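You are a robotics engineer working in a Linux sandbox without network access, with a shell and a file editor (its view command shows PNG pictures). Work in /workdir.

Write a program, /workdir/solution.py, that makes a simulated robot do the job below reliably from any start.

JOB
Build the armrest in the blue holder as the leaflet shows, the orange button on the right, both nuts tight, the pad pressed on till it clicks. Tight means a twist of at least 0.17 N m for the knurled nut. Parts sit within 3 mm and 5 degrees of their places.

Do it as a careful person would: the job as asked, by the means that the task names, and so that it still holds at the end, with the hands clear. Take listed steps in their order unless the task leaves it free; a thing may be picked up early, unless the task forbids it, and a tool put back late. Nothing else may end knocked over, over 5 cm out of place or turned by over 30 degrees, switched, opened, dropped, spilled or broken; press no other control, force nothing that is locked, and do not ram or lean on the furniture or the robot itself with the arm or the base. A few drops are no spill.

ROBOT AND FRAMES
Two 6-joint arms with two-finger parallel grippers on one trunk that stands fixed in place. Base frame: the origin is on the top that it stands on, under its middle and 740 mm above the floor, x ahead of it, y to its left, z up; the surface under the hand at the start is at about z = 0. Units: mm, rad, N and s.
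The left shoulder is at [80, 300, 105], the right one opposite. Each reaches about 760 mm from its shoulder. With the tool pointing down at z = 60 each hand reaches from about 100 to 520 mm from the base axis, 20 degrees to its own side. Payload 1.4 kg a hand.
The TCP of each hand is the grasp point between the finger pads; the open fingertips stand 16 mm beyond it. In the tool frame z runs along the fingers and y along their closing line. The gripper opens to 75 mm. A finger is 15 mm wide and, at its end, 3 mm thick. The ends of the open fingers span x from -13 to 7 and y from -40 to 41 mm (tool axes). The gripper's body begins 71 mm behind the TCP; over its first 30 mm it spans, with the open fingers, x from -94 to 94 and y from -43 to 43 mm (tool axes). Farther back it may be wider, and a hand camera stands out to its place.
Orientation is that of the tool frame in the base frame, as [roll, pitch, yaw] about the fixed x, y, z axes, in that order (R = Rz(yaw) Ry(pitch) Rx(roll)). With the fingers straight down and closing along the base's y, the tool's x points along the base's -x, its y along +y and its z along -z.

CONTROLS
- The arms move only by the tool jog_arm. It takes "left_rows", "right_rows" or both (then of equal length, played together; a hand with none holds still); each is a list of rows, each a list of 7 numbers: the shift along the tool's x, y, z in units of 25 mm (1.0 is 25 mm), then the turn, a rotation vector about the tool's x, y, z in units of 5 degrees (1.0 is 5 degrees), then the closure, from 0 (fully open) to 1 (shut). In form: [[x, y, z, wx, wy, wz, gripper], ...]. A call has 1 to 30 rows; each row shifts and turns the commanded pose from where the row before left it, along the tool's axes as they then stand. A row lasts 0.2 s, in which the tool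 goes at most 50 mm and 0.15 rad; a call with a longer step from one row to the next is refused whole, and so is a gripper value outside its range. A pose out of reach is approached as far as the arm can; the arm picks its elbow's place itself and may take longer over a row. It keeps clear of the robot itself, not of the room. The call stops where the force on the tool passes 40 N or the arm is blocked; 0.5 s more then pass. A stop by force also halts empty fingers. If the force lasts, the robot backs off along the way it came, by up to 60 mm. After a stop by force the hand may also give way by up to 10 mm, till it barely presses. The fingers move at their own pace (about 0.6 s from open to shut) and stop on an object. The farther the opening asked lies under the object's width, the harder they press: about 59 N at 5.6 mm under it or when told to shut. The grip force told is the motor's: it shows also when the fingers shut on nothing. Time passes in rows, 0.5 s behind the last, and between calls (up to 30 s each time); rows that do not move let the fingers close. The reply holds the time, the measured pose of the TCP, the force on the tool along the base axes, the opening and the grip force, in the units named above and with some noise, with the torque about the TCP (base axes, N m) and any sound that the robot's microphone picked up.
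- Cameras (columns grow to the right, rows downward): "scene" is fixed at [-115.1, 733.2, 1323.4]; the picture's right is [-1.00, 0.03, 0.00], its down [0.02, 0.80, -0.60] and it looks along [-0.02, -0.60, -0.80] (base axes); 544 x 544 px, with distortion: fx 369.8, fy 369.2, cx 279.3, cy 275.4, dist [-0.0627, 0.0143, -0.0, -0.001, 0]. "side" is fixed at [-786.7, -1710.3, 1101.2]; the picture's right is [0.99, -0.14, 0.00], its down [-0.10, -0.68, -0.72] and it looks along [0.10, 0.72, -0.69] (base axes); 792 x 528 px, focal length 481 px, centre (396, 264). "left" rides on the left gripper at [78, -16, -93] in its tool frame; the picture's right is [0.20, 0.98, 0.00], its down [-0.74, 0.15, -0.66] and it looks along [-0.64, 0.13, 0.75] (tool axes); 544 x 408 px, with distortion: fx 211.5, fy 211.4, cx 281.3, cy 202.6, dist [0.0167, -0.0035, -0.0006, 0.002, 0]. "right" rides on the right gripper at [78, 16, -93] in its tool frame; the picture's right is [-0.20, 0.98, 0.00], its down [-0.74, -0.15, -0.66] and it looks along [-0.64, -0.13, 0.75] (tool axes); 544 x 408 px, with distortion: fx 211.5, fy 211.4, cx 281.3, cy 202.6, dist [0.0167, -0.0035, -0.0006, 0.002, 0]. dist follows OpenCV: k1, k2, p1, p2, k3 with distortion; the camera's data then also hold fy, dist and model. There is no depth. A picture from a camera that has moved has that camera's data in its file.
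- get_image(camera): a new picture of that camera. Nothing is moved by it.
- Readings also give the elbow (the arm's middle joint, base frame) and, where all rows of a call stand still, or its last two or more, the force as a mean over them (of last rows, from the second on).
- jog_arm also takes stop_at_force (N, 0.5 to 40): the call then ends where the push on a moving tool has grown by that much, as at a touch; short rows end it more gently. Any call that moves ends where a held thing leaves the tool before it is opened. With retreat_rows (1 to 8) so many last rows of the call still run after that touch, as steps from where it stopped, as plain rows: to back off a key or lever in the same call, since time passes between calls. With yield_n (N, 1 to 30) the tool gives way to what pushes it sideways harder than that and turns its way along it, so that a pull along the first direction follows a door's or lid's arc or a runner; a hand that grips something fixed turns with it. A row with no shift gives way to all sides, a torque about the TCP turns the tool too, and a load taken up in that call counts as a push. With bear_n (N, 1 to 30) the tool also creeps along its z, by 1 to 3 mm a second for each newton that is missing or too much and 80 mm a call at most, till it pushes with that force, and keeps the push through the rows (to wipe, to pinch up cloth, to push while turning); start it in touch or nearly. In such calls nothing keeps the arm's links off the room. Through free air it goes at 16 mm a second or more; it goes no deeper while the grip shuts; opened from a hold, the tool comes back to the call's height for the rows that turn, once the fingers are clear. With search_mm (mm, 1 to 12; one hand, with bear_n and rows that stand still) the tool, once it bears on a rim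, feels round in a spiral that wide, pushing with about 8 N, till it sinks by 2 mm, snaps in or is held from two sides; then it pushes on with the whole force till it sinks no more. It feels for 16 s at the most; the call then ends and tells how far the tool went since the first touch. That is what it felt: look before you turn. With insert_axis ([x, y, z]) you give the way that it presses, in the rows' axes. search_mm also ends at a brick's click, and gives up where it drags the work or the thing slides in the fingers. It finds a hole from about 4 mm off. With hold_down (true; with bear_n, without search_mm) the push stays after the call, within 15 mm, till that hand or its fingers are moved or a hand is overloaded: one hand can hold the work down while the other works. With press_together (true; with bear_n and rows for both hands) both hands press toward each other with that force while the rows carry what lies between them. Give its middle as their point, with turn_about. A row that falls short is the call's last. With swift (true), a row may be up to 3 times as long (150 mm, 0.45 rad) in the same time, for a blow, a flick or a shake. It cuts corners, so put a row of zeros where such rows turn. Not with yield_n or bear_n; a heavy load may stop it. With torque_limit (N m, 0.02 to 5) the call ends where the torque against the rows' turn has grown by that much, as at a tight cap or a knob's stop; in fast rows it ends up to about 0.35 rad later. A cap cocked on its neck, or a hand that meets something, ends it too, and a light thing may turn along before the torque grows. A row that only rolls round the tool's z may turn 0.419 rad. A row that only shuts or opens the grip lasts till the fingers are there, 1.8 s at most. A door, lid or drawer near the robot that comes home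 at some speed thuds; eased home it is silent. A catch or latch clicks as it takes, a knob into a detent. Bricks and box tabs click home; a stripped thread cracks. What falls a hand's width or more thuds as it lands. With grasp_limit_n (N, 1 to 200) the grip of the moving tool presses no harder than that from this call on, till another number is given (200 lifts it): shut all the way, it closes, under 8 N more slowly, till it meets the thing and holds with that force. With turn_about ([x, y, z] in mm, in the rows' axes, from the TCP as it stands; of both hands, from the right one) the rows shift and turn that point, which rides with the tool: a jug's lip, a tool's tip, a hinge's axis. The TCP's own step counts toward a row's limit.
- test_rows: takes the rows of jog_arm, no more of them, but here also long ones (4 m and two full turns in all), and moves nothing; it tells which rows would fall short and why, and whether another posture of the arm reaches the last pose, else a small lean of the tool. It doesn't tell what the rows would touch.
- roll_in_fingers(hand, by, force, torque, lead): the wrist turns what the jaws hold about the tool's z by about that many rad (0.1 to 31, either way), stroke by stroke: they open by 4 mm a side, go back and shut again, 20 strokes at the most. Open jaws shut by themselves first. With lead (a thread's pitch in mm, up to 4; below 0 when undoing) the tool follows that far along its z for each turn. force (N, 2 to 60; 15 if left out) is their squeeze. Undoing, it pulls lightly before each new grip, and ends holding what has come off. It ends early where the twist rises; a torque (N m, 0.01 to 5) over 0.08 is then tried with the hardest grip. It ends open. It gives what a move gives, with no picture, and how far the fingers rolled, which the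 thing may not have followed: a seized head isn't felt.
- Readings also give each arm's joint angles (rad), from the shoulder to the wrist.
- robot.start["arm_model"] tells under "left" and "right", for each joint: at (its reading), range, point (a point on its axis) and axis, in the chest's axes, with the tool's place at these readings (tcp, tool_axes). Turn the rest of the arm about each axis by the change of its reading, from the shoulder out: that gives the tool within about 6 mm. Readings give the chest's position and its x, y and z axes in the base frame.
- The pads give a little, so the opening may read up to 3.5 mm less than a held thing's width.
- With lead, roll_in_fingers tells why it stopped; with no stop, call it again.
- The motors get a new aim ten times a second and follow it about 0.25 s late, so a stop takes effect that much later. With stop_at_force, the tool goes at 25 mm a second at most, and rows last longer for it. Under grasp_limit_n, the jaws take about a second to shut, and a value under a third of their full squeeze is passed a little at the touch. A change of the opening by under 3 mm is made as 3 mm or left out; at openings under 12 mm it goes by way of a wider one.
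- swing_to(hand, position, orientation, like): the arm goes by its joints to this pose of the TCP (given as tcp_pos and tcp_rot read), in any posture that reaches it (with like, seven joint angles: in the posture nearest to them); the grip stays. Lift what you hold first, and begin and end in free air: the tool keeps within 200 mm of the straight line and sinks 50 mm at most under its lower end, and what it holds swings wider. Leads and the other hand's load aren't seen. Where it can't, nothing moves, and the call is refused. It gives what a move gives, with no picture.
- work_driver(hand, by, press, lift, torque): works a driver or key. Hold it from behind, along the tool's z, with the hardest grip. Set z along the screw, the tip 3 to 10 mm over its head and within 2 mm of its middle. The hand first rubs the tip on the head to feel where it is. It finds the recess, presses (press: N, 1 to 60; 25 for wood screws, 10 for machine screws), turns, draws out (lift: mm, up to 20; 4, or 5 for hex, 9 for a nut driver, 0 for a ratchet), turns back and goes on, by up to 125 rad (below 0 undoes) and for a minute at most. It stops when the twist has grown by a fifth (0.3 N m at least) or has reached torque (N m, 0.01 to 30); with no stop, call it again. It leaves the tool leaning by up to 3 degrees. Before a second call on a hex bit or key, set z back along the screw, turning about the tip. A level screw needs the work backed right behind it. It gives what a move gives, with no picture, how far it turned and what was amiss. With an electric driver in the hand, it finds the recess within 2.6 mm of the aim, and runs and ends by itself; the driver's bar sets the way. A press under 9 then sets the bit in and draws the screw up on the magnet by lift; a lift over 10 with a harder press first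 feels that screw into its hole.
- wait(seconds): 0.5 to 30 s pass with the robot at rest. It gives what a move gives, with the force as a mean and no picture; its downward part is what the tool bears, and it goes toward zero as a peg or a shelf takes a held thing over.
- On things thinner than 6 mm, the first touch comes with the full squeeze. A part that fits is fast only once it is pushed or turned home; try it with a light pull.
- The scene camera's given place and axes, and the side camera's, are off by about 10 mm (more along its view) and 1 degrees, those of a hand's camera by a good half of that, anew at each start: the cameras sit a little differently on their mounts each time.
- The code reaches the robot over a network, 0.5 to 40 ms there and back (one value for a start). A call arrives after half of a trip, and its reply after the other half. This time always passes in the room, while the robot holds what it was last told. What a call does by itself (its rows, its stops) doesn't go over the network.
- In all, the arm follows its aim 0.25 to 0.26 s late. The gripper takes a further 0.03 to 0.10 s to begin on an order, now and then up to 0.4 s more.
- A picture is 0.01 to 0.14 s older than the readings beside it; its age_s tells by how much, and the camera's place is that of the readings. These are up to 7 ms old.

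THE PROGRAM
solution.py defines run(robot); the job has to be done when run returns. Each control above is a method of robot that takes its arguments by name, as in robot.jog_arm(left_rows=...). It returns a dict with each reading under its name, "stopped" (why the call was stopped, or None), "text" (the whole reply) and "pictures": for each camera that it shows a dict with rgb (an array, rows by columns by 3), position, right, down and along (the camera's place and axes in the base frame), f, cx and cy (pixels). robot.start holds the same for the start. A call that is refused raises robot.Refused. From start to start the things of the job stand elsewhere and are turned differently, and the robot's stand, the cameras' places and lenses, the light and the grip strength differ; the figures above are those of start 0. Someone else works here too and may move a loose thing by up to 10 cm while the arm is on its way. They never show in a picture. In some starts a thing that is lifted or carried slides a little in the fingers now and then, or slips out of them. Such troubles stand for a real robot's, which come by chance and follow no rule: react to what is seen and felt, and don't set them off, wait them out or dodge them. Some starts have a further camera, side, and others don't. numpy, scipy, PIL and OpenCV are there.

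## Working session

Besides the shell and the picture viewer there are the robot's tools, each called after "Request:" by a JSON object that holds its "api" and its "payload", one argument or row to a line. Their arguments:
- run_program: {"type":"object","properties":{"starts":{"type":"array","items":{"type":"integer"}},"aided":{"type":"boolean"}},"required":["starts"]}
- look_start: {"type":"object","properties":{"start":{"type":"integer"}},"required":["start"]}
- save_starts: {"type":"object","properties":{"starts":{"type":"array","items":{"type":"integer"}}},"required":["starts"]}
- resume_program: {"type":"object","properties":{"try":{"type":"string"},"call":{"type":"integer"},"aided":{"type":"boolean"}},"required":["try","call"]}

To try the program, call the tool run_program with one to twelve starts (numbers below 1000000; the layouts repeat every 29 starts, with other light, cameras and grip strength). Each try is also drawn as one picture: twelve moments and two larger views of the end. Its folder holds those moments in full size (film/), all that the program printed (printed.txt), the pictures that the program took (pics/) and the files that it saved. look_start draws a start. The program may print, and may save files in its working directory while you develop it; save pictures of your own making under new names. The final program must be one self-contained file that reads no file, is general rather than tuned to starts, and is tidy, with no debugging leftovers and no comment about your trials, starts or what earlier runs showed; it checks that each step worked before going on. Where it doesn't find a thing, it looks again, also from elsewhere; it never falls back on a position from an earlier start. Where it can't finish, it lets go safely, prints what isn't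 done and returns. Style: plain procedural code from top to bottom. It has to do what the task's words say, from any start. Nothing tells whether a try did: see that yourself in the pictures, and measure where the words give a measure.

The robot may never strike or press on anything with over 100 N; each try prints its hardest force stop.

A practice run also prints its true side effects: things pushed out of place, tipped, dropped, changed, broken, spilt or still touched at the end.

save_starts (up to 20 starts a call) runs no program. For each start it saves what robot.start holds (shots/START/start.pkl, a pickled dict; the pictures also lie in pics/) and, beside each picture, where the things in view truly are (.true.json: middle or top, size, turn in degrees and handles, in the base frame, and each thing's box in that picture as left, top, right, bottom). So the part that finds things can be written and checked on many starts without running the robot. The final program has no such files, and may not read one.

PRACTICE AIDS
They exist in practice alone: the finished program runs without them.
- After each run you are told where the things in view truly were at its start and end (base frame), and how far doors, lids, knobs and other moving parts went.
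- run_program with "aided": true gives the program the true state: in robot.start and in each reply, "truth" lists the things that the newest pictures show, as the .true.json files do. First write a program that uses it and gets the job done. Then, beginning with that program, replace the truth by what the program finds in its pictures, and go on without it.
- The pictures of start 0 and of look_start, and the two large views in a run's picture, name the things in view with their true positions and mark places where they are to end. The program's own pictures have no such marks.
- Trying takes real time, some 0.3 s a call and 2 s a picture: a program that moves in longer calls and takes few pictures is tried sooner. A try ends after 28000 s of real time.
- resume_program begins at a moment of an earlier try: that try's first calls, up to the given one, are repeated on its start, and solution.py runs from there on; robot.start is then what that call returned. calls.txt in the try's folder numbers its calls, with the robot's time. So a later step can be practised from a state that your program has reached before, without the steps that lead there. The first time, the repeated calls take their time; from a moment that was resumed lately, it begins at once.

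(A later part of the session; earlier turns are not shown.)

```bash
cd /workdir && wc -l src/*.py dev/*.py && cat src/a_geo.py src/b_shapes.py
```

```text
   161 src/a_geo.py
    76 src/b_shapes.py
    28 src/c_parts.py
   215 src/d_arm.py
   219 src/e_see.py
   104 dev/b.py
    71 dev/base0.py
     8 dev/build.py
    13 dev/cam.py
    22 dev/carve.py
    33 dev/carve2.py
    30 dev/dims.py
    51 dev/fitdims.py
    51 dev/fitfinger.py
    68 dev/fitk.py
    17 dev/k0.py
    33 dev/kin.py
    25 dev/lay.py
    42 dev/lib.py
    14 dev/mont.py
    76 dev/sfm.py
    19 dev/showclose.py
   699 dev/sol.py
   665 dev/sol2.py
     7 dev/t.py
    24 dev/t2.py
    16 dev/t3.py
    13 dev/truth.py
    52 dev/x_close.py
    24 dev/x_fine.py
  2876 total
"""Builds the armrest in the blue holder, step by step as the leaflet shows.

The hand cameras calibrate the arms and find the parts by matching edge models.
Every part is then picked up, measured in the fingers and guided onto its seat.
Units are mm, rad, N and s; poses are 4 x 4 matrices in the base frame.
"""
import itertools
from types import SimpleNamespace

import cv2
import numpy as np
from scipy.sparse.csgraph import dijkstra
from scipy.spatial import ConvexHull
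from scipy.spatial.transform import Rotation

DEG = np.pi / 180
UP = np.array([0., 0., 1.])
HANDS = ("left", "right")
OTHER = {"left": "right", "right": "left"}

state = SimpleNamespace(robot=None, reading=None, arms={}, things={}, shots=[], rng=np.random.default_rng(0))


class Trouble(Exception):
    """A step did not go as planned."""


# ---------------------------------------------------------------- geometry

def turn(axis, angle):
    """Rotation matrices about the x (0), y (1) or z (2) axis."""
    angle = np.asarray(angle, float)
    i, j = (axis + 1) % 3, (axis + 2) % 3
    R = np.zeros(angle.shape + (3, 3))
    R[..., axis, axis] = 1
    R[..., i, i] = R[..., j, j] = np.cos(angle)
    R[..., j, i] = np.sin(angle)
    R[..., i, j] = -R[..., j, i]
    return R


def frame(p=(0, 0, 0), R=np.eye(3)):
    p = np.asarray(p, float)
    T = np.zeros(np.broadcast_shapes(p.shape[:-1], R.shape[:-2]) + (4, 4))
    T[..., :3, :3], T[..., :3, 3], T[..., 3, 3] = R, p, 1
    return T


def inverse(T):
    R = np.swapaxes(T[..., :3, :3], -1, -2)
    return frame(-(R @ T[..., :3, 3:])[..., 0], R)


def carry(T, points):
    return np.asarray(points, float) @ np.swapaxes(T[..., :3, :3], -1, -2) + (
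        T[..., None, :3, 3] if T.ndim > 2 else T[:3, 3])


def shifted(T, by):
    return frame(T[..., :3, 3] + by, T[..., :3, :3])


def nudged(T, d):
    """T shifted by d[:3] and turned by d[3:] about its own origin, both along the base axes."""
    return frame(T[:3, 3] + d[:3], Rotation.from_rotvec(d[3:]).as_matrix() @ T[:3, :3])


def gap(A, B):
    """The nudge that takes pose A to pose B."""
    return np.r_[B[:3, 3] - A[:3, 3], Rotation.from_matrix(B[:3, :3] @ A[:3, :3].T).as_rotvec()]


def unit(v):
    return v / np.maximum(np.linalg.norm(v, axis=-1, keepdims=True), 1e-9)


def norm(v):
    return np.linalg.norm(v, axis=-1)


def heading(T):
    return np.arctan2(T[1, 0], T[0, 0])


def pointing(yaw, lean, roll=0.):
    """Tool axes: fingers down, leaned towards the direction yaw, then rolled about themselves."""
    return turn(2, yaw) @ turn(1, np.pi - np.asarray(lean)) @ turn(2, roll)


# ---------------------------------------------------------------- arm kinematics

MIRROR = {"left": -1, "right": 1}
FOOT = {"left": np.array([60., 300., 105.]), "right": np.array([60., -300., 105.])}
UPPER_ARM, FOREARM, WRIST, TOOL = 264., np.array([-60., 0., 245.]), 74., np.array([44., 0., 166.35])
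LOWEST = np.array([-2.4, -1.3, .35, -1.5, .3, -2.0])
HIGHEST = np.array([2.4, 2.0, 2.85, 1.5, 2.84, 2.0])
LINK_MASS = (0., 1.47, .98, .47, .4, .7)

# What the readings leave out: joint offsets, sag under load, gear slack, and the seats of the camera and the arm.
OFFSET, SAG, SLACK, MOUNT, SEAT = (slice(i, i + 6) for i in range(0, 30, 6))
USUAL_ERRORS = np.r_[np.zeros(6), 0, .0009, .0005, .0085, .017, 0, -.0025, -.0008, -.0004, -.001, -.0014, -.0012, np.zeros(12)]
ERROR_SPREAD = np.r_[np.full(6, .04), 1e-5, .001, .002, .004, .005, 1e-5, np.full(6, .0006),
                     4, 4, 4, .007, .007, .007, 8, 5, 5, .015, .015, 1e-5]


def foot_of(hand, as_read):
    """Where the arm is mounted, as the robot's readings take it or as the cameras have found it."""
    return frame(FOOT[hand]) if as_read else nudged(frame(FOOT[hand]), state.arms[hand].errors[SEAT])


def linkage(hand, q, as_read=False):
    """A point on each joint's axis, the axes and the tool pose, for one or many sets of joint angles."""
    s, q, foot = MIRROR[hand], np.asarray(q, float), foot_of(hand, as_read)
    R = foot[:3, :3] @ turn(2, s * q[..., 0])
    swing_axis, pitch_axis, shoulder = s * R[..., 2], R[..., 1], foot[:3, 3] + 20 * R[..., 0]
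    R = R @ turn(1, q[..., 1])
    elbow = shoulder + UPPER_ARM * R[..., 2]
    R = R @ turn(1, q[..., 2])
    wrist = elbow + R @ FOREARM
    R = R @ turn(1, q[..., 3])
    centre, swivel_axis = wrist + WRIST * R[..., 2], s * R[..., 0]
    R = R @ turn(0, s * (q[..., 4] - np.pi / 2)) @ turn(2, s * q[..., 5])
    points = np.stack([foot[:3, 3] + 0 * shoulder, shoulder, elbow, wrist, centre, centre], -2)
    axes = np.stack([swing_axis, pitch_axis, pitch_axis, pitch_axis, swivel_axis, s * R[..., 2]], -2)
    return points, axes, frame(centre + R @ TOOL, R)


def solve_joints(hand, T, as_read=False):
    """Joint angles for one or many tool poses; NaN where the arm is too short."""
    T = inverse(foot_of(hand, as_read)) @ T
    s, R = MIRROR[hand], T[..., :3, :3]
    w = T[..., :3, 3] - R @ TOOL
    swing = np.arctan2(w[..., 1], w[..., 0])
    M = turn(2, -swing) @ R
    pitch = (np.arctan2(M[..., 0, 2], M[..., 2, 2]) + 1) % (2 * np.pi) - 1
    r, z = norm(w[..., :2]) - 20 - WRIST * np.sin(pitch), w[..., 2] - WRIST * np.cos(pitch)
    length = norm(FOREARM)
    cosine = (r * r + z * z - UPPER_ARM ** 2 - length ** 2) / (2 * UPPER_ARM * length)
    bend = np.arccos(np.where(abs(cosine) <= 1, cosine, np.nan))
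    shoulder = np.arctan2(r, z) - np.arctan2(length * np.sin(bend), UPPER_ARM + length * np.cos(bend))
    elbow = bend - np.arctan2(FOREARM[0], FOREARM[2])
    return np.stack([s * swing, shoulder, elbow, pitch - shoulder - elbow,
                     np.pi / 2 - s * np.arcsin(np.clip(M[..., 1, 2], -1, 1)),
                     s * np.arctan2(M[..., 1, 0], M[..., 1, 1])], -1)


def jacobian(hand, q, point):
    """How a point on the tool shifts and turns with each joint (6 x 6)."""
    points, axes, _ = linkage(hand, q)
    return np.c_[np.cross(axes, point - points), axes].T


def own_weight(hand, q, carried):
    """The torque (N m) that the weight of the arm and of the carried mass (kg) puts on each joint."""
    points, axes, T = linkage(hand, q)
    middles = (points + np.roll(points, -1, -2)) / 2
    middles[..., 5, :] = points[..., 5, :] + 80 * T[..., :3, 2]
    mass = np.array(LINK_MASS)[:, None]
    beyond = np.flip(np.cumsum(np.flip(mass * middles, -2), -2), -2) - np.cumsum(mass[::-1], 0)[::-1] * points
    beyond += carried * (T[..., None, :3, 3] - points)
    return (np.cross(beyond, -9.81e-3 * UP) * axes).sum(-1)


# ---------------------------------------------------------------- shapes

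def block(x, y, z):
    """Corners of a box; a single number stands for a width that is centred on zero."""
    spans = [(-s / 2, s / 2) if np.isscalar(s) else s for s in (x, y, z)]
    return np.array(list(itertools.product(*spans)), float)


def circle(x, y, z, diameter, sides=20):
    a = np.arange(sides) * 2 * np.pi / sides
    return np.c_[x + diameter / 2 * np.cos(a), y + diameter / 2 * np.sin(a), z + 0 * a]


def peg(x, y, *levels):
    """Corners of an upright round piece, given as (height, diameter) levels."""
    return np.vstack([circle(x, y, z, diameter) for z, diameter in levels])


def oblong(x, y, z):
    return block(x, y, (z, z))[[0, 4, 6, 2]]


def rounded(x, y, z, radius):
    """Corners of a box from height zero to z whose edges are all rounded."""
    a, b = (angles.ravel() for angles in np.meshgrid(*[np.arange(4) * np.pi / 6] * 2))
    bulge = np.unique(np.c_[np.cos(a) * np.cos(b), np.cos(a) * np.sin(b), np.sin(a)].round(6), axis=0)
    return np.vstack([corner + np.sign(corner) * (bulge - 1) * radius for corner in block(x, y, z)]) + UP * z / 2


def bevelled(x, y, z, bevel):
    """Corners of a box whose top edges are cut off."""
    return np.vstack([block(x, y, (z[0], z[1] - bevel)), oblong(np.add(x, (bevel, -bevel)), np.add(y, (bevel, -bevel)), z[1])])


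def facets(corners):
    """The planes of a convex piece and its edges, each with the normals of the faces on both sides."""
    hull = ConvexHull(corners)
    edges = []
    for i, (triangle, neighbours) in enumerate(zip(hull.simplices, hull.neighbors)):
        for k, j in enumerate(neighbours):
            if i < j and hull.equations[i, :3] @ hull.equations[j, :3] < .999:
                edges.append((*corners[np.delete(triangle, k)], hull.equations[i, :3], hull.equations[j, :3]))
    return np.unique(hull.equations.round(4), axis=0), edges


def depth(pieces, points):
    """How far the points lie outside the nearest convex piece (below zero: inside)."""
    return np.min([(points @ planes[:, :3].T + planes[:, 3]).max(-1) for planes in pieces], 0)


def shape(*pieces, rims=(), spacing=5., edges_above=-np.inf, **traits):
    """A solid of convex pieces, with points along its edges and along the rims of its holes."""
    solids, edges = zip(*map(facets, pieces))
    edges = sum(edges, [])
    for rim, side in rims:
        edges += [(a, b, side, side) for a, b in zip(rim, np.roll(rim, 1, 0))]
    rows = []
    for a, b, n1, n2 in edges:
        count = max(1, round(norm(b - a) / spacing))
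        rows += [(a + (b - a) * (i + .5) / count, unit(b - a), n1, n2, np.full(3, norm(b - a) / count))
                 for i in range(count)]
    at, along, n1, n2, length = np.array(rows).transpose(1, 0, 2)
    on_rim = (n1 == n2).all(1)
    angles = (np.arange(8)[:, None, None] + .5) * np.pi / 4
    buried = (depth(solids, at + .4 * (np.cos(angles) * n1 + np.sin(angles) * np.cross(along, n1))) < 0).sum(0)
    sharp = on_rim | ((n1 * n2).sum(1) < .82)
    keep = (on_rim | np.where(sharp, (buried != 4) & (buried < 8), buried <= 4)) & (at[:, 2] > edges_above)
    corners = np.vstack(pieces)
    middle = (corners.min(0) + corners.max(0)) / 2
    outline = np.vstack([corners, at[keep]])
    outline = outline[np.unique((outline / 12).round(), axis=0, return_index=True)[1]]
    return SimpleNamespace(pieces=solids, corners=corners, middle=middle, reach=norm(corners - middle).max(), outline=outline,
                           at=at[keep], along=along[keep], n1=n1[keep], n2=n2[keep], sharp=sharp[keep],
                           length=length[keep, 0], **traits)
```

```bash
cd /workdir && cat src/c_parts.py src/d_arm.py
```

```text
# ---------------------------------------------------------------- the things on the table

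STUD_X, BUTTON_X, HEAD_TOP = 75., 47., 101.
SHAPES = {
    "holder": shape(block((-26.5, 134), 95, (0, 11.7)), bevelled((-20, -4), (-41, 41), (11.7, 42), 2),
                    *[bevelled((-4, 30), y, (11.7, 42), 2) for y in ((25.7, 41), (-41, -25.7))],
                    *[peg(x, 0, (11.7, 7.8), (23.3, 7.8), (26, 4.4)) for x in (60, 100)],
                    *[block((43, 66.5), y, (0, 7.8)) for y in ((47.5, 70), (-70, -47.5))]),
    "bracket": shape(block((3, 120), 50, (0, 6)), block(6, 50, (0, 48)),
                     np.vstack([block(6, 40, (48, 163)), oblong(2.5, 36.5, 165)]),
                     rims=[(circle(x, 0, 6, 9.5), UP) for x in (60, 100)]),
    "sleeve": shape(rounded(54, 24, 40, 2), rims=[(oblong(40.7, 6.6, z), side * UP) for z, side in ((40, 1), (0, -1))], spacing=4),
    "column": shape(block(55, 25.7, (0, 95)), block(176, 40, (95, HEAD_TOP)),
                    *[peg(x, 0, (HEAD_TOP, 13.8), (121, 13.8)) for x in (STUD_X, -STUD_X)],
                    *[peg(x, 0, (121, 5.5), (133.7, 5.5), (135, 4)) for x in (STUD_X, -STUD_X)],
                    rims=[(circle(BUTTON_X, 0, z, 21.3), side * UP) for z, side in ((HEAD_TOP, 1), (95, -1))]),
    "button": shape(peg(0, 0, (0, 14), (2.8, 20), (22, 20)), peg(0, 0, (22, 28), (30, 28)),
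                    peg(0, 0, (30, 6), (35.3, 6), (37.2, 3.8)), spacing=3),
    "spring": shape(peg(0, 0, (0, 10.8), (11.5, 10.8)), spacing=3),
    "cover": shape(block(183, 47, (0, 26)), rims=[(circle(x, 0, 26, 7.6), UP) for x in (STUD_X, -STUD_X)]),
    "nut": shape(peg(0, 0, (0, 21.8), (11, 21.8)), rims=[(circle(0, 0, z, 6.5), side * UP) for z, side in ((11, 1), (0, -1))], spacing=3),
    "pad": shape(rounded(215, 58, 31, 4.7)),
    "stand": shape(block(120, 70, (0, 11.7)), block(38.5, 5, (11.7, 31))),
    "board": shape(block(210, 50, (0, 8))),
    "leaflet": shape(block(420, 193, (0, 265))),
}


# ---------------------------------------------------------------- the robot's own body

FULL_OPENING = 75.
FINGER_LEVELS = ((15.6, (-6.7, 5), (0, 2.9)), (-11.6, (-30.4, 5.4), (.9, 7.4)), (-38, (-54.6, 5.5), (2.6, 18.3)),
                 (-54, (-92, 6), (3, 26)))
FINGER = [np.vstack([oblong(x, y, z) for z, x, y in pair]) for pair in zip(FINGER_LEVELS, FINGER_LEVELS[1:])]
FINGERS = {side: shape(*[piece * (1, side, 1) for piece in FINGER], spacing=3, edges_above=-34) for side in (1, -1)}
FINGER_BALLS = np.array([(x, thick / 2, z, thick / 2) for z, back, thick in (
    (14.2, -8, 3), (9, -12.5, 4), (2, -18.5, 5.2), (-7, -26.5, 6.8), (-18, -36, 10), (-30, -47, 15), (-43, -68, 21))
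    for x in np.linspace(back + thick / 2, 5.4 - thick / 2, 3 + (z < 0))])
BODY_BALLS = np.array([(x, y, -72, 18) for x in (-80, -57, -33, -10) for y in (-32, -11, 11, 32)]
                      + [(-44, 0, z, 38) for z in (-110, -140, -170)]
                      + [(x, 0, -122 + x / 6, 14) for x in (0, 22, 44, 66)], float)
LINK_RADII = (52., 46., 42.)
FIXTURES = [np.array([[*FOOT[hand][:2], z, 62] for z in (0, 50, 100)]) for hand in HANDS] + [
    np.array([[0, 0, z, 60 if z == 0 else 32] for z in range(0, 900, 40)], float)]


def hand_balls(hand, opening):
    """Spheres (x, y, z, radius in tool axes) that stand for the gripper and its camera."""
    finger = FINGER_BALLS + (0, opening / 2, 0, 0)
    return np.vstack([finger, finger * (1, -1, 1, 1), BODY_BALLS, (86, 18 * MIRROR[hand], -104, 22)])


def arm_balls(hand, q, opening):
    """Centres and radii of the spheres that stand for a whole arm, for one or many sets of joint angles."""
    points, _, T = linkage(hand, q)
    balls, share = hand_balls(hand, opening), np.linspace(0, 1, 7)[1:, None]
    links = [points[..., None, i, :] * (1 - part) + points[..., None, i + 1, :] * part
             for i, part in ((1, share), (2, share), (3, share[2::3]))]
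    return (np.concatenate([carry(T, balls[:, :3])] + links, -2),
            np.r_[balls[:, 3], np.repeat(LINK_RADII, (6, 6, 2))])


def room_to(things, centres, radii):
    """The least distance between each set of spheres and the things."""
    room = np.full(centres.shape[:-1], 99.)
    radii = np.broadcast_to(radii, room.shape)
    for thing in things:
        local = carry(inverse(thing.pose), centres)
        near = norm(local - thing.shape.middle) < thing.shape.reach + radii + 40
        if near.any():
            room[near] = np.minimum(room[near], depth(thing.shape.pieces, local[near]) - radii[near])
    return room.min(-1)


def room_between(centres, radii, balls):
    """The least distance between each set of spheres and some fixed spheres."""
    squares = (centres ** 2).sum(-1)[..., None] - 2 * centres @ balls[:, :3].T + (balls[:, :3] ** 2).sum(-1)
    return (np.sqrt(np.maximum(squares, 0)) - balls[:, 3] - radii[:, None]).min((-1, -2))


def standing(*but):
    """The things that have been found and that no hand holds."""
    return [thing for thing in state.things.values() if thing.hand is None and not any(thing is b for b in but)]


def robot_room(hand, centres, radii, other_arm=True):
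    """The distance of an arm's spheres from the mast, the arms' feet and the other arm."""
    other = state.arms[OTHER[hand]]
    room = np.minimum(room_between(centres, radii, np.vstack([FIXTURES[2], FIXTURES[HANDS.index(other.hand)]])),
                      room_between(centres[..., :-14, :], radii[:-14], FIXTURES[HANDS.index(hand)]))
    if other_arm:
        balls = np.column_stack(arm_balls(other.hand, other.q, other.opening))
        room = np.minimum(room, room_between(centres[..., 1::3, :], radii[1::3] + 10, balls[1::3]) - 15)
    return room


def travel_room(hand, q):
    """The free room round the arm, and round what it holds, at each set of joint angles."""
    arm = state.arms[hand]
    centres, radii = arm_balls(hand, q, arm.opening)
    others = standing()
    room = np.minimum(room_to(others, centres, radii), (centres[..., 2] - radii).min(-1))
    room = np.minimum(room, robot_room(hand, centres, radii))
    if arm.load:
        outline = carry(linkage(hand, q)[2] @ arm.load.pose, arm.load.shape.outline)
        other = state.arms[OTHER[hand]]
        balls = np.vstack(FIXTURES + [np.column_stack(arm_balls(other.hand, other.q, other.opening))[1::2]])
        room = np.min([room, room_to(others, outline, 0.), outline[..., 2].min(-1),
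                       room_between(outline, np.full(outline.shape[-2], 5.), balls)], 0)
    return room


# ---------------------------------------------------------------- calibration model

def true_angles(hand, motors, way, mass):
    """Where the links are when the motors read so and last went that way."""
    errors = state.arms[hand].errors
    return motors + errors[OFFSET] + errors[SAG] * own_weight(hand, motors, mass) + errors[SLACK] * way


def motor_angles(hand, q, way=0.):
    motors = q - state.arms[hand].errors[OFFSET]
    return motors + q - true_angles(hand, motors, way, state.arms[hand].mass)


def joint_margin(hand, q):
    """How far the motors stay from their limits (below zero: out of reach)."""
    motors = q - state.arms[hand].errors[OFFSET]
    return np.nan_to_num(np.minimum(motors - LOWEST, HIGHEST - motors).min(-1), nan=-1)


def note(reading):
    """Takes over a reply's readings."""
    state.reading = reading
    for hand, arm in state.arms.items():
        read = frame(reading[hand + "_tcp_pos"], Rotation.from_euler("xyz", reading[hand + "_tcp_rot"]).as_matrix())
        motors = solve_joints(hand, read, as_read=True)
        arm.way = np.clip(arm.way + (motors - arm.motors) / .004, -1, 1)
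        arm.motors, arm.read, arm.opening = motors, read, reading[hand + "_width"]
        arm.q = true_angles(hand, motors, arm.way, arm.mass)
        arm.pose = linkage(hand, arm.q)[2]
    return reading


def connect(robot):
    state.robot = robot
    for hand in HANDS:
        state.arms[hand] = SimpleNamespace(hand=hand, errors=USUAL_ERRORS.copy(), motors=np.zeros(6), way=np.zeros(6),
                                           closure=0., load=None, mass=0., stance=None)
    note(robot.start)
    for arm in state.arms.values():
        arm.command, arm.way, arm.bias, arm.band = arm.read, np.zeros(6), np.zeros(6), FRICTION_BAND.copy()
        arm.mount = inverse(arm.read) @ camera_place(robot.start["pictures"][arm.hand])


# ---------------------------------------------------------------- moving

# A joint rests up to its friction band (rad) away from its command, and gives way to torque by its stiffness.
FRICTION_BAND = np.array([.008, .012, .016, .016, .014, .012])
STIFFNESS = np.array([80., 80., 80., 10., 10., 10.])


def rows_for(hand, waypoints, pace=1.):
    """Rows that lead the commanded pose along straight lines in joint space through the motor angles."""
    arm = state.arms[hand]
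    last, rows = solve_joints(hand, arm.command, as_read=True), []
    for goal in waypoints:
        poses = linkage(hand, np.linspace(last, goal, 9), as_read=True)[2]
        steps = np.array([gap(a, b) for a, b in zip(poses, poses[1:])])
        count = int(8 * max(norm(steps[:, :3]).max() / 42, norm(steps[:, 3:]).max() / .13) / pace) + 1
        for T in linkage(hand, np.linspace(last, goal, count + 1)[1:], as_read=True)[2]:
            step = inverse(arm.command) @ T
            shift, spin = step[:3, 3].round(1), Rotation.from_matrix(step[:3, :3]).as_rotvec().round(4)
            arm.command = arm.command @ frame(shift, Rotation.from_rotvec(spin).as_matrix())
            rows.append([*shift / 25, *spin / (5 * DEG), arm.closure])
        last = goal
    return rows


def play(hand, rows, **options):
    """Sends the rows; returns why they were stopped, if they were."""
    for first in range(0, len(rows), 30):
        reply = note(state.robot.jog_arm(**{hand + "_rows": rows[first:first + 30]}, **options))
        if reply["stopped"]:
            state.arms[hand].command = state.arms[hand].read
            return reply["stopped"]
    return None


def still(hand, count):
    return [[0.] * 6 + [state.arms[hand].closure]] * count


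def leg_is_free(hand, a, b, wanted):
    """Whether the straight line in joint space keeps the wanted room, or at least what its ends have."""
    count = int(abs(b - a).max() / .03) + 3
    room = travel_room(hand, np.linspace(a, b, count))
    away = np.linspace(0, abs(b - a).max(), count) * 40
    return (room >= np.minimum(wanted, np.minimum(room[0] - 1 + away, room[-1] - 1 + away[::-1]))).all()


def route(hand, goal, wanted=22.):
    """Waypoints in joint space from the arm's place to the goal, clear of everything that is known."""
    start = state.arms[hand].q
    if leg_is_free(hand, start, goal, wanted):
        return [goal]
    ends = linkage(hand, np.array([start, goal]))[2]
    raised = [solve_joints(hand, shifted(T, UP * rise)) for T in ends for rise in (40, 90, 160)]
    tilted = [q - (0, back, 0, up, 0, 0) for q in (start, goal) for back, up in ((.15, 0), (.35, .1), (.6, .2))]
    spread = state.rng.normal(size=(160, 6)) * (.4, .35, .35, .35, .35, .5) - (0, .35, .1, .1, 0, 0)
    between = start + (goal - start) * state.rng.random((160, 1)) + spread * np.linspace(.3, 1.5, 160)[:, None]
    nodes = np.vstack([raised, tilted, between])
    nodes = nodes[joint_margin(hand, nodes) > .02]
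    nodes = np.vstack([start, goal, nodes[travel_room(hand, nodes) > wanted][:70]])
    lengths = norm((nodes[:, None] - nodes) * (1.5, 1.5, 1.2, .8, .8, .5)) + .1
    checked = set()
    for _ in range(250):
        costs, before = dijkstra(lengths, indices=0, return_predecessors=True)
        if not np.isfinite(costs[1]):
            break
        path = [1]
        while path[0]:
            path.insert(0, before[path[0]])
        for i, j in zip(path, path[1:]):
            if (i, j) not in checked and not leg_is_free(hand, nodes[i], nodes[j], wanted):
                lengths[i, j] = lengths[j, i] = np.inf
                break
            checked.add((i, j))
        else:
            return list(nodes[path[1:]])
    if wanted > 10:
        return route(hand, goal, wanted / 2)
    raise Trouble(f"no free way for the {hand} arm")


def travel(hand, q):
    """Moves the arm through free air to these joint angles."""
    pace = .6 if state.arms[hand].load else 1.
    rows = rows_for(hand, [motor_angles(hand, waypoint) for waypoint in route(hand, q)], pace)
    if play(hand, rows + still(hand, 1)):
        raise Trouble(f"the {hand} arm was stopped on its way")
```

```bash
cd /workdir && cat src/e_see.py dev/lib.py dev/build.py dev/x_close.py
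```

```text
# ---------------------------------------------------------------- pictures

OPPONENT = np.array([[.33, .34, .33], [.8, -.8, 0], [.4, .4, -.8]], np.float32)
FREE_ROWS = 275


def camera_place(picture):
    axes = np.array([picture["right"], picture["down"], picture["along"]], float).T
    return frame(picture["position"], Rotation.from_matrix(axes).as_matrix())


def stance_of(hand):
    """A record of how the arm stands; its drift is what the pictures add to the joint readings."""
    arm = state.arms[hand]
    if arm.stance is None or abs(arm.stance.motors - arm.motors).max() > .0015 or abs(arm.stance.opening - arm.opening) > 1:
        arm.stance = SimpleNamespace(hand=hand, motors=arm.motors, way=arm.way, opening=arm.opening, mass=arm.mass,
                                     drift=np.zeros(6))
    return arm.stance


def place_shot(shot):
    """Works out where the tools and the camera were when the picture was taken."""
    for stance in shot.stances.values():
        stance.q = true_angles(stance.hand, stance.motors, stance.way, stance.mass)
        stance.pose = nudged(linkage(stance.hand, stance.q)[2], stance.drift)
    arm = state.arms[shot.hand]
    shot.pose = shot.stances[shot.hand].pose @ nudged(arm.mount, arm.errors[MOUNT])
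    return shot


def take(hand):
    """A picture from this hand's camera."""
    picture = state.robot.get_image(camera=hand)["pictures"][hand]
    arm = state.arms[hand]
    arm.motors = solve_joints(hand, camera_place(picture) @ inverse(arm.mount), as_read=True)
    stance_of(hand).motors = arm.motors
    return place_shot(SimpleNamespace(
        hand=hand, rgb=picture["rgb"], stances={h: stance_of(h) for h in HANDS}, colours=None,
        lens=np.array([[picture["f"], 0, picture["cx"]], [0, picture.get("fy", picture["f"]), picture["cy"]], [0, 0, 1]]),
        dist=np.array(picture.get("dist", np.zeros(5)), float),
        tones=cv2.GaussianBlur(picture["rgb"].astype(np.float32) @ OPPONENT.T, (0, 0), .6)))


def project(shot, points):
    """The pixels of points, and which of them lie in the usable part of the picture."""
    x, y, z = np.moveaxis((points - shot.pose[:3, 3]) @ shot.pose[:3, :3], -1, 0)
    x, y = x / np.maximum(z, 1), y / np.maximum(z, 1)
    k1, k2, p1, p2, k3 = shot.dist
    r2 = np.minimum(x * x + y * y, 3.5)
    gain = 1 + r2 * (k1 + r2 * (k2 + r2 * k3))
    u = shot.lens[0, 2] + shot.lens[0, 0] * (x * gain + 2 * p1 * x * y + p2 * (r2 + 2 * x * x))
    v = shot.lens[1, 2] + shot.lens[1, 1] * (y * gain + 2 * p2 * x * y + p1 * (r2 + 2 * y * y))
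    return np.stack([u, v], -1), (z > 25) & (u > 3) & (u < shot.rgb.shape[1] - 4) & (v > 3) & (v < FREE_ROWS)


def sample(image, pixels):
    """The image's values at rows of pixels."""
    return cv2.remap(image, pixels.astype(np.float32), None, cv2.INTER_LINEAR, borderMode=cv2.BORDER_REPLICATE)


def fingers(stance):
    return [SimpleNamespace(shape=FINGERS[side], pose=frame((0, side * stance.opening / 2, 0)), hand=stance.hand)
            for side in (1, -1)]


def pose_in(shot, thing):
    return thing.pose if thing.hand is None else shot.stances[thing.hand].pose @ thing.pose


def hidden_by(shape, pose, eye, points, swell):
    """Which points the solid, grown by swell, hides from the eye."""
    eye, points = carry(inverse(pose), eye), carry(inverse(pose), points)
    hidden = np.zeros(len(points), bool)
    near = distance_to_sight(shape.middle[None], eye, points)[:, 0] < shape.reach + 3
    for planes in shape.pieces if near.any() else ():
        start = points[near] @ planes[:, :3].T + planes[:, 3] - swell
        change = planes[:, :3] @ eye + planes[:, 3] - swell - start
        crossing = -start / np.where(abs(change) < 1e-9, 1e-9, change)
        hidden[near] |= (np.where(change < 0, crossing, 0).max(1).clip(0) <
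                         np.where(change >= 0, crossing, 1).min(1).clip(None, 1))
    return hidden


def distance_to_sight(centres, eye, points):
    """The distances of the centres (columns) from the lines of sight to the points (rows)."""
    rays, centres = points - eye, centres - eye
    share = (rays @ centres.T / (rays ** 2).sum(1)[:, None]).clip(0, 1)
    return norm(centres - share[..., None] * rays[:, None])


def unhidden(shot, points, thing=None, others=None):
    """Which points of a thing the camera sees past the robot and the other things."""
    eye, far = shot.pose[:3, 3], shot.stances[OTHER[shot.hand]]
    seen = project(shot, points)[1]
    blockers = fingers(shot.stances[shot.hand]) + fingers(far) + list(state.things.values() if others is None else others)
    for other in blockers:
        if seen.any() and (thing is None or other.shape is not thing.shape or other.hand != thing.hand):
            swell = 1.2 if other.hand else .3
            seen[seen] = ~hidden_by(other.shape, pose_in(shot, other), eye, points[seen], swell)
    centres, radii = arm_balls(far.hand, far.q, far.opening)
    bulk = np.vstack([np.c_[centres, radii][radii > 13]] + FIXTURES)
    seen[seen] = (distance_to_sight(bulk[:, :3], eye, points[seen]) > bulk[:, 3] * .85).all(1)
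    return seen


def visible_edges(shot, thing, others=None):
    """The numbers of the thing's edge points that show in the picture, and which of them are on its outline."""
    shape, pose, eye = thing.shape, pose_in(shot, thing), shot.pose[:3, 3]
    sight = unit(carry(inverse(pose), eye) - shape.at)
    first, second = (shape.n1 * sight).sum(1) > 0, (shape.n2 * sight).sum(1) > 0
    index = np.flatnonzero(np.where(shape.sharp, first | second, first != second))
    points = carry(pose, shape.at[index])
    seen = unhidden(shot, points, thing, others)
    seen[seen] = ~hidden_by(shape, pose, eye, points[seen], -.35)
    index = index[seen]
    return index, ((first != second) | (shape.n1 == shape.n2).all(1))[index]


def match_edges(shot, thing, index, reach):
    """Looks up to reach pixels across each edge point for the picture's edge."""
    shape, pose = thing.shape, pose_in(shot, thing)
    points = carry(pose, shape.at[index])
    pixels, *moved = project(shot, points + np.r_[np.zeros((1, 3)), np.eye(3) * .1][:, None])[0]
    motion = (np.stack(moved, -1) - pixels[..., None]) * 10
    along = (motion @ (shape.along[index] @ pose[:3, :3].T)[..., None])[..., 0]
    size = np.minimum(norm(along) * shape.length[index], 6) / 6
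    along = unit(along)
    across = along[:, ::-1] * (1, -1)
    steps = np.arange(-2 * reach - 3, 2 * reach + 4) / 2
    line = pixels[:, None] + steps[:, None] * across[:, None]
    before, middle, after = (sample(shot.tones, line + side * along[:, None]) for side in (-1.2, 0, 1.2))
    profile = (before + middle + after) / 3
    contrast = norm(profile[:, 2:] - profile[:, :-2]) - .2 * norm(after - before)[:, 1:-1]
    low, peak, high = contrast[:, :-2], contrast[:, 1:-1], contrast[:, 2:]
    offsets = steps[2:-2] + .25 * (low - high) / np.minimum(low - 2 * peak + high, -1e-6)
    strength = np.where((peak >= low) & (peak > high), peak.clip(0), 0) / (profile[:, 2:-2, 0] + 60)
    belief = strength ** 2 / (strength ** 2 + .028 ** 2)
    best = np.arange(len(index)), (belief * np.exp(-2 * (steps[2:-2] / (reach + .5)) ** 2)).argmax(1)
    return SimpleNamespace(points=points, pixels=pixels, pull=(across[:, None] @ motion)[:, 0], size=size,
                           offset=offsets[best].clip(-reach - 1, reach + 1), belief=belief[best])


def support(shots, thing, others=None):
    """The share of the thing's visible outline that the pictures bear out, and that outline's length in pixels."""
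    good = total = 0.
    for shot in shots:
        index, outline = visible_edges(shot, thing, others)
        if outline.any():
            match = match_edges(shot, thing, index[outline], 2)
            good += match.size @ (match.belief * np.exp(-match.offset ** 2 / 2.5))
            total += match.size.sum()
    return good / max(total, 1e-6), total * 6


def about(point, R=np.eye(3)):
    """Turns a nudge about the point, given in the axes R, into a twist about the base's origin."""
    M = np.kron(np.eye(2), R)
    M[:3, 3:] = np.cross(point, R.T).T
    return M


def fit(shots, things, spreads, reaches=(8, 5, 3, 2, 2), drift=(.7, .15), calibrate=False, others=None):
    """Moves the things' edge models onto the pictures; spreads tell how far (mm, degrees) each pose may be off."""
    stances = list({id(s): s for shot in shots for s in shot.stances.values()}.values())
    blocks = {id(item): slice(6 * i, 6 * i + 6) for i, item in enumerate(list(things) + stances)}
    count = 6 * len(blocks)
    error_blocks = {hand: slice(count + 30 * i, count + 30 * i + 30) for i, hand in enumerate(HANDS)}
    units = np.repeat((1, DEG), 3)
    stiffness = np.concatenate([np.multiply(s, units) for s in spreads] + [np.repeat(drift, 3) * units] * len(stances)
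                               + [ERROR_SPREAD] * 2 * calibrate) ** -2.
    guesses = [thing.pose for thing in things]
    pairs = [(shot, thing) for shot in shots
             for thing in list(things) + (fingers(shot.stances[shot.hand]) if calibrate else [])]

    def tool_motion(stance):
        M = np.zeros((6, len(stiffness)))
        M[:, blocks[id(stance)]] = about(stance.pose[:3, 3])
        if calibrate:
            J, load = jacobian(stance.hand, stance.q, np.zeros(3)), own_weight(stance.hand, stance.motors, stance.mass)
            M[:, error_blocks[stance.hand]] = np.hstack([J, J * load, J * stance.way, 0 * J, about(FOOT[stance.hand])])
        return M

    for round_number, reach in enumerate(reaches):
        for shot in shots:
            place_shot(shot)
        if round_number in (0, len(reaches) - 2):
            edges = [visible_edges(shot, thing, others)[0] for shot, thing in pairs]
        motions = {id(stance): tool_motion(stance) for stance in stances}
        H = np.diag(stiffness)
        b = -stiffness * np.concatenate([gap(g, t.pose) for g, t in zip(guesses, things)] + [s.drift for s in stances]
                                        + [state.arms[hand].errors - USUAL_ERRORS for hand in HANDS] * calibrate)
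        for (shot, thing), index in zip(pairs, edges):
            if len(index) < 4:
                continue
            own, parent = shot.stances[shot.hand], shot.stances.get(thing.hand)
            M = (motions[id(parent)] if parent else 0) - motions[id(own)]
            if id(thing) in blocks:
                M[:, blocks[id(thing)]] = about(pose_in(shot, thing)[:3, 3], parent.pose[:3, :3] if parent else np.eye(3))
            if calibrate:
                M[:, error_blocks[shot.hand]][:, MOUNT] = -about(shot.pose[:3, 3], own.pose[:3, :3])
            match = match_edges(shot, thing, index, reach)
            width = max(reach / 2, 1.)
            weight = match.size * match.belief / (1 + (match.offset / width) ** 2) ** 2 / width
            weight *= 1 if id(thing) in blocks else .3
            J = np.c_[match.pull, np.cross(match.points, match.pull)]
            H += M.T @ (J.T * weight @ J) @ M
            b += M.T @ (J.T @ (weight * match.offset))
        step = np.linalg.solve(H, b)
        for thing in things:
            thing.pose = nudged(thing.pose, step[blocks[id(thing)]])
        for stance in stances:
            stance.drift = stance.drift + step[blocks[id(stance)]]
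        for hand in HANDS * calibrate:
            state.arms[hand].errors = state.arms[hand].errors + step[error_blocks[hand]]
    for shot in shots:
        place_shot(shot)
    return np.sqrt(np.diag(np.linalg.inv(H)))[:6 * len(things)].reshape(-1, 6) / units
import pickle, time
LOG = []
ERR0 = {'left': np.r_[np.array([1.67, .39, -.05, -2.55, .54, -.88]) * DEG, USUAL_ERRORS[6:18], -4.37, -.46, -6.56, np.array([.07, -.15, .22]) * DEG, -3.42, -.78, 2.03, -.06 * DEG, -.78 * DEG, 0],
        'right': np.r_[np.array([-2.04, .04, .25, 2.27, -2.17, -.28]) * DEG, USUAL_ERRORS[6:18], -3.95, -2.48, 2.3, np.array([-.2, -.41, -.03]) * DEG, 1.92, -1.98, -2.8, -.12 * DEG, -.59 * DEG, 0]}
TRUE0 = inverse(frame((.3, -1.63, 0), turn(2, 1.406 * DEG)))
NAMES = {'arm bracket': 'bracket', 'guide sleeve': 'sleeve', 'arm column': 'column', 'height button': 'button', 'button spring': 'spring', 'head cover': 'cover',
         'knurled nut': 'nut', 'arm pad': 'pad', 'column stand': 'stand', 'fittings board': 'board', 'leaflet': 'leaflet'}
np.set_printoptions(precision=2, suppress=True, linewidth=170)
def truth_things(truth):
    out = {}
    if isinstance(truth, dict): truth = truth['things']
    for t in truth:
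        k = NAMES[t['name']]; sh = SHAPES[k]
        R = turn(2, (t['yaw'] + (90 if k == 'bracket' else 0)) * DEG)
        name = k if k != 'nut' or 'nut' not in out else 'nut2'
        out[name] = SimpleNamespace(name=name, shape=sh, pose=frame(np.array(t['centre']) - R @ sh.middle, R), hand=None)
    return out
def dump(): pickle.dump(LOG, open('log.pkl', 'wb'))
def load_shots(L):
    """shots from a log of pictures with readings"""
    out = []; rb = state.robot
    for x in L:
        if x['kind'] != 'pic': continue
        note(x['rd'])
        for h in HANDS: state.arms[h].way = x['way'][h]
        state.robot = SimpleNamespace(get_image=lambda camera: {'pictures': {camera: x['pic']}})
        out.append(take(x['c'])); out[-1].what = x.get('what')
    state.robot = rb
    return out
def draw(shot, things, s=2, others=None, crop=None):
    im = cv2.resize((255 * (shot.rgb[:FREE_ROWS + 10, :, ::-1] / 255.) ** .8).astype(np.uint8), None, fx=s, fy=s, interpolation=cv2.INTER_CUBIC)
    for t in things:
        idx, o = visible_edges(shot, t, others)
        if not len(idx): continue
        m = match_edges(shot, t, idx, 2)
        for p, off, bel in zip(m.pixels, m.offset, m.belief):
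            col = (0, 255, 0) if abs(off) < .7 and bel > .4 else (255, 120, 0) if bel <= .4 else (0, 0, 255)
            cv2.circle(im, tuple(((p + .5) * s * 16 - 8).round().astype(int)), 14, col, -1, cv2.LINE_AA, 4)
    if crop is not None:
        c = (project(shot, crop[0][None])[0][0] + .5) * s
        im = cv2.getRectSubPix(im, (int(crop[1] * s), int(crop[2] * s)), tuple(c.round()))
    return im[::-1, ::-1].copy()
"""build.py [extra dev files...]: concatenates src/*.py (+ dev files) into solution.py and dev/sol.py"""
import sys,glob,os
os.chdir('/workdir')
src=''.join(open(f).read() for f in sorted(glob.glob('src/*.py')))
open('dev/sol.py','w').write(src)
if len(sys.argv)>1:
    extra=''.join('\n\n'+open('dev/'+f).read() for f in sys.argv[1:] if f!='final')
    open('solution.py','w').write(src+extra)
def snap(hand, what):
    r = state.robot.get_image(camera=hand)
    LOG.append(dict(kind='pic', c=hand, what=what, pic=r['pictures'][hand], rd=state.reading, way={h: a.way.copy() for h, a in state.arms.items()}))
def views(hand, target, d, n=4000):
    r = state.rng
    az = np.arctan2(*(target - FOOT[hand])[1::-1])
    R = pointing(az + r.uniform(-1.5, 1.5, n), r.uniform(-15, 90, n) * DEG, r.uniform(-1.9, 1.9, n))
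    v = np.array([78, 16 * MIRROR[hand], -93]) + d * np.array([-np.sin(.33), -.06 * MIRROR[hand], np.cos(.33)])
    T = frame(target - R @ v, R); q = solve_joints(hand, T)
    ok = joint_margin(hand, q) > .05; T, q = T[ok], q[ok]
    if not len(q): return q, q
    ok = travel_room(hand, q) > 20; T, q = T[ok], q[ok]
    return q, unit(carry(T, [[78, 16 * MIRROR[hand], -93]])[:, 0] - target)
def run(robot):
    connect(robot)
    for h in HANDS: state.arms[h].errors = np.array(ERR0[h])
    note(robot.start)
    print(robot.start['truth'])
    state.things = truth_things(robot.start['truth'])
    state.things['holder'] = SimpleNamespace(name='holder', shape=SHAPES['holder'], pose=frame((274, -10, 0), turn(2, -2 * DEG)), hand=None)
    state.things['leaflet'].pose[0, 3] += 10
    park = np.array([-.9, -.4, 1.3, 1.2, 1.57, 0])
    for h in HANDS:
        a = state.arms[h]
        play(h, rows_for(h, [a.motors - (0, .35, 0, 0, 0, 0)]))
    try:
        for h in HANDS: travel(h, park)
        for h in HANDS:
            for name, th in state.things.items():
                if name in ('leaflet', 'nut2'): continue
                c = carry(th.pose, th.shape.middle)
                if c[1] * MIRROR[h] > 120: continue
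                big = th.shape.reach > 60
                q, d = views(h, c, 175 if big else 135)
                if len(q) < 5: q, d = views(h, c, 210 if big else 170)
                print(h, name, len(q))
                if not len(q): continue
                pick = [np.argmax(d[:, 2])]
                for k in range(5 if name not in ('stand', 'board') else 2): pick.append(np.argmax(norm(d[:, None] - d[pick]).min(1)))
                pick = sorted(pick, key=lambda i: q[i, 5])
                for i in pick:
                    t0 = time.time()
                    try: travel(h, q[i])
                    except Trouble as e: print(e); continue
                    snap(h, name)
            travel(h, park)
            a = state.arms[h]
            print('drift', gap(a.command, a.read))
            for k in range(2):
                r = robot.swing_to(hand=h, position=list(a.command[:3, 3]), orientation=list(Rotation.from_matrix(a.command[:3, :3]).as_euler('xyz')))
                note(r); print('swing', r['t'], gap(a.command, a.read), r['text'][:100])
    finally: dump()
```

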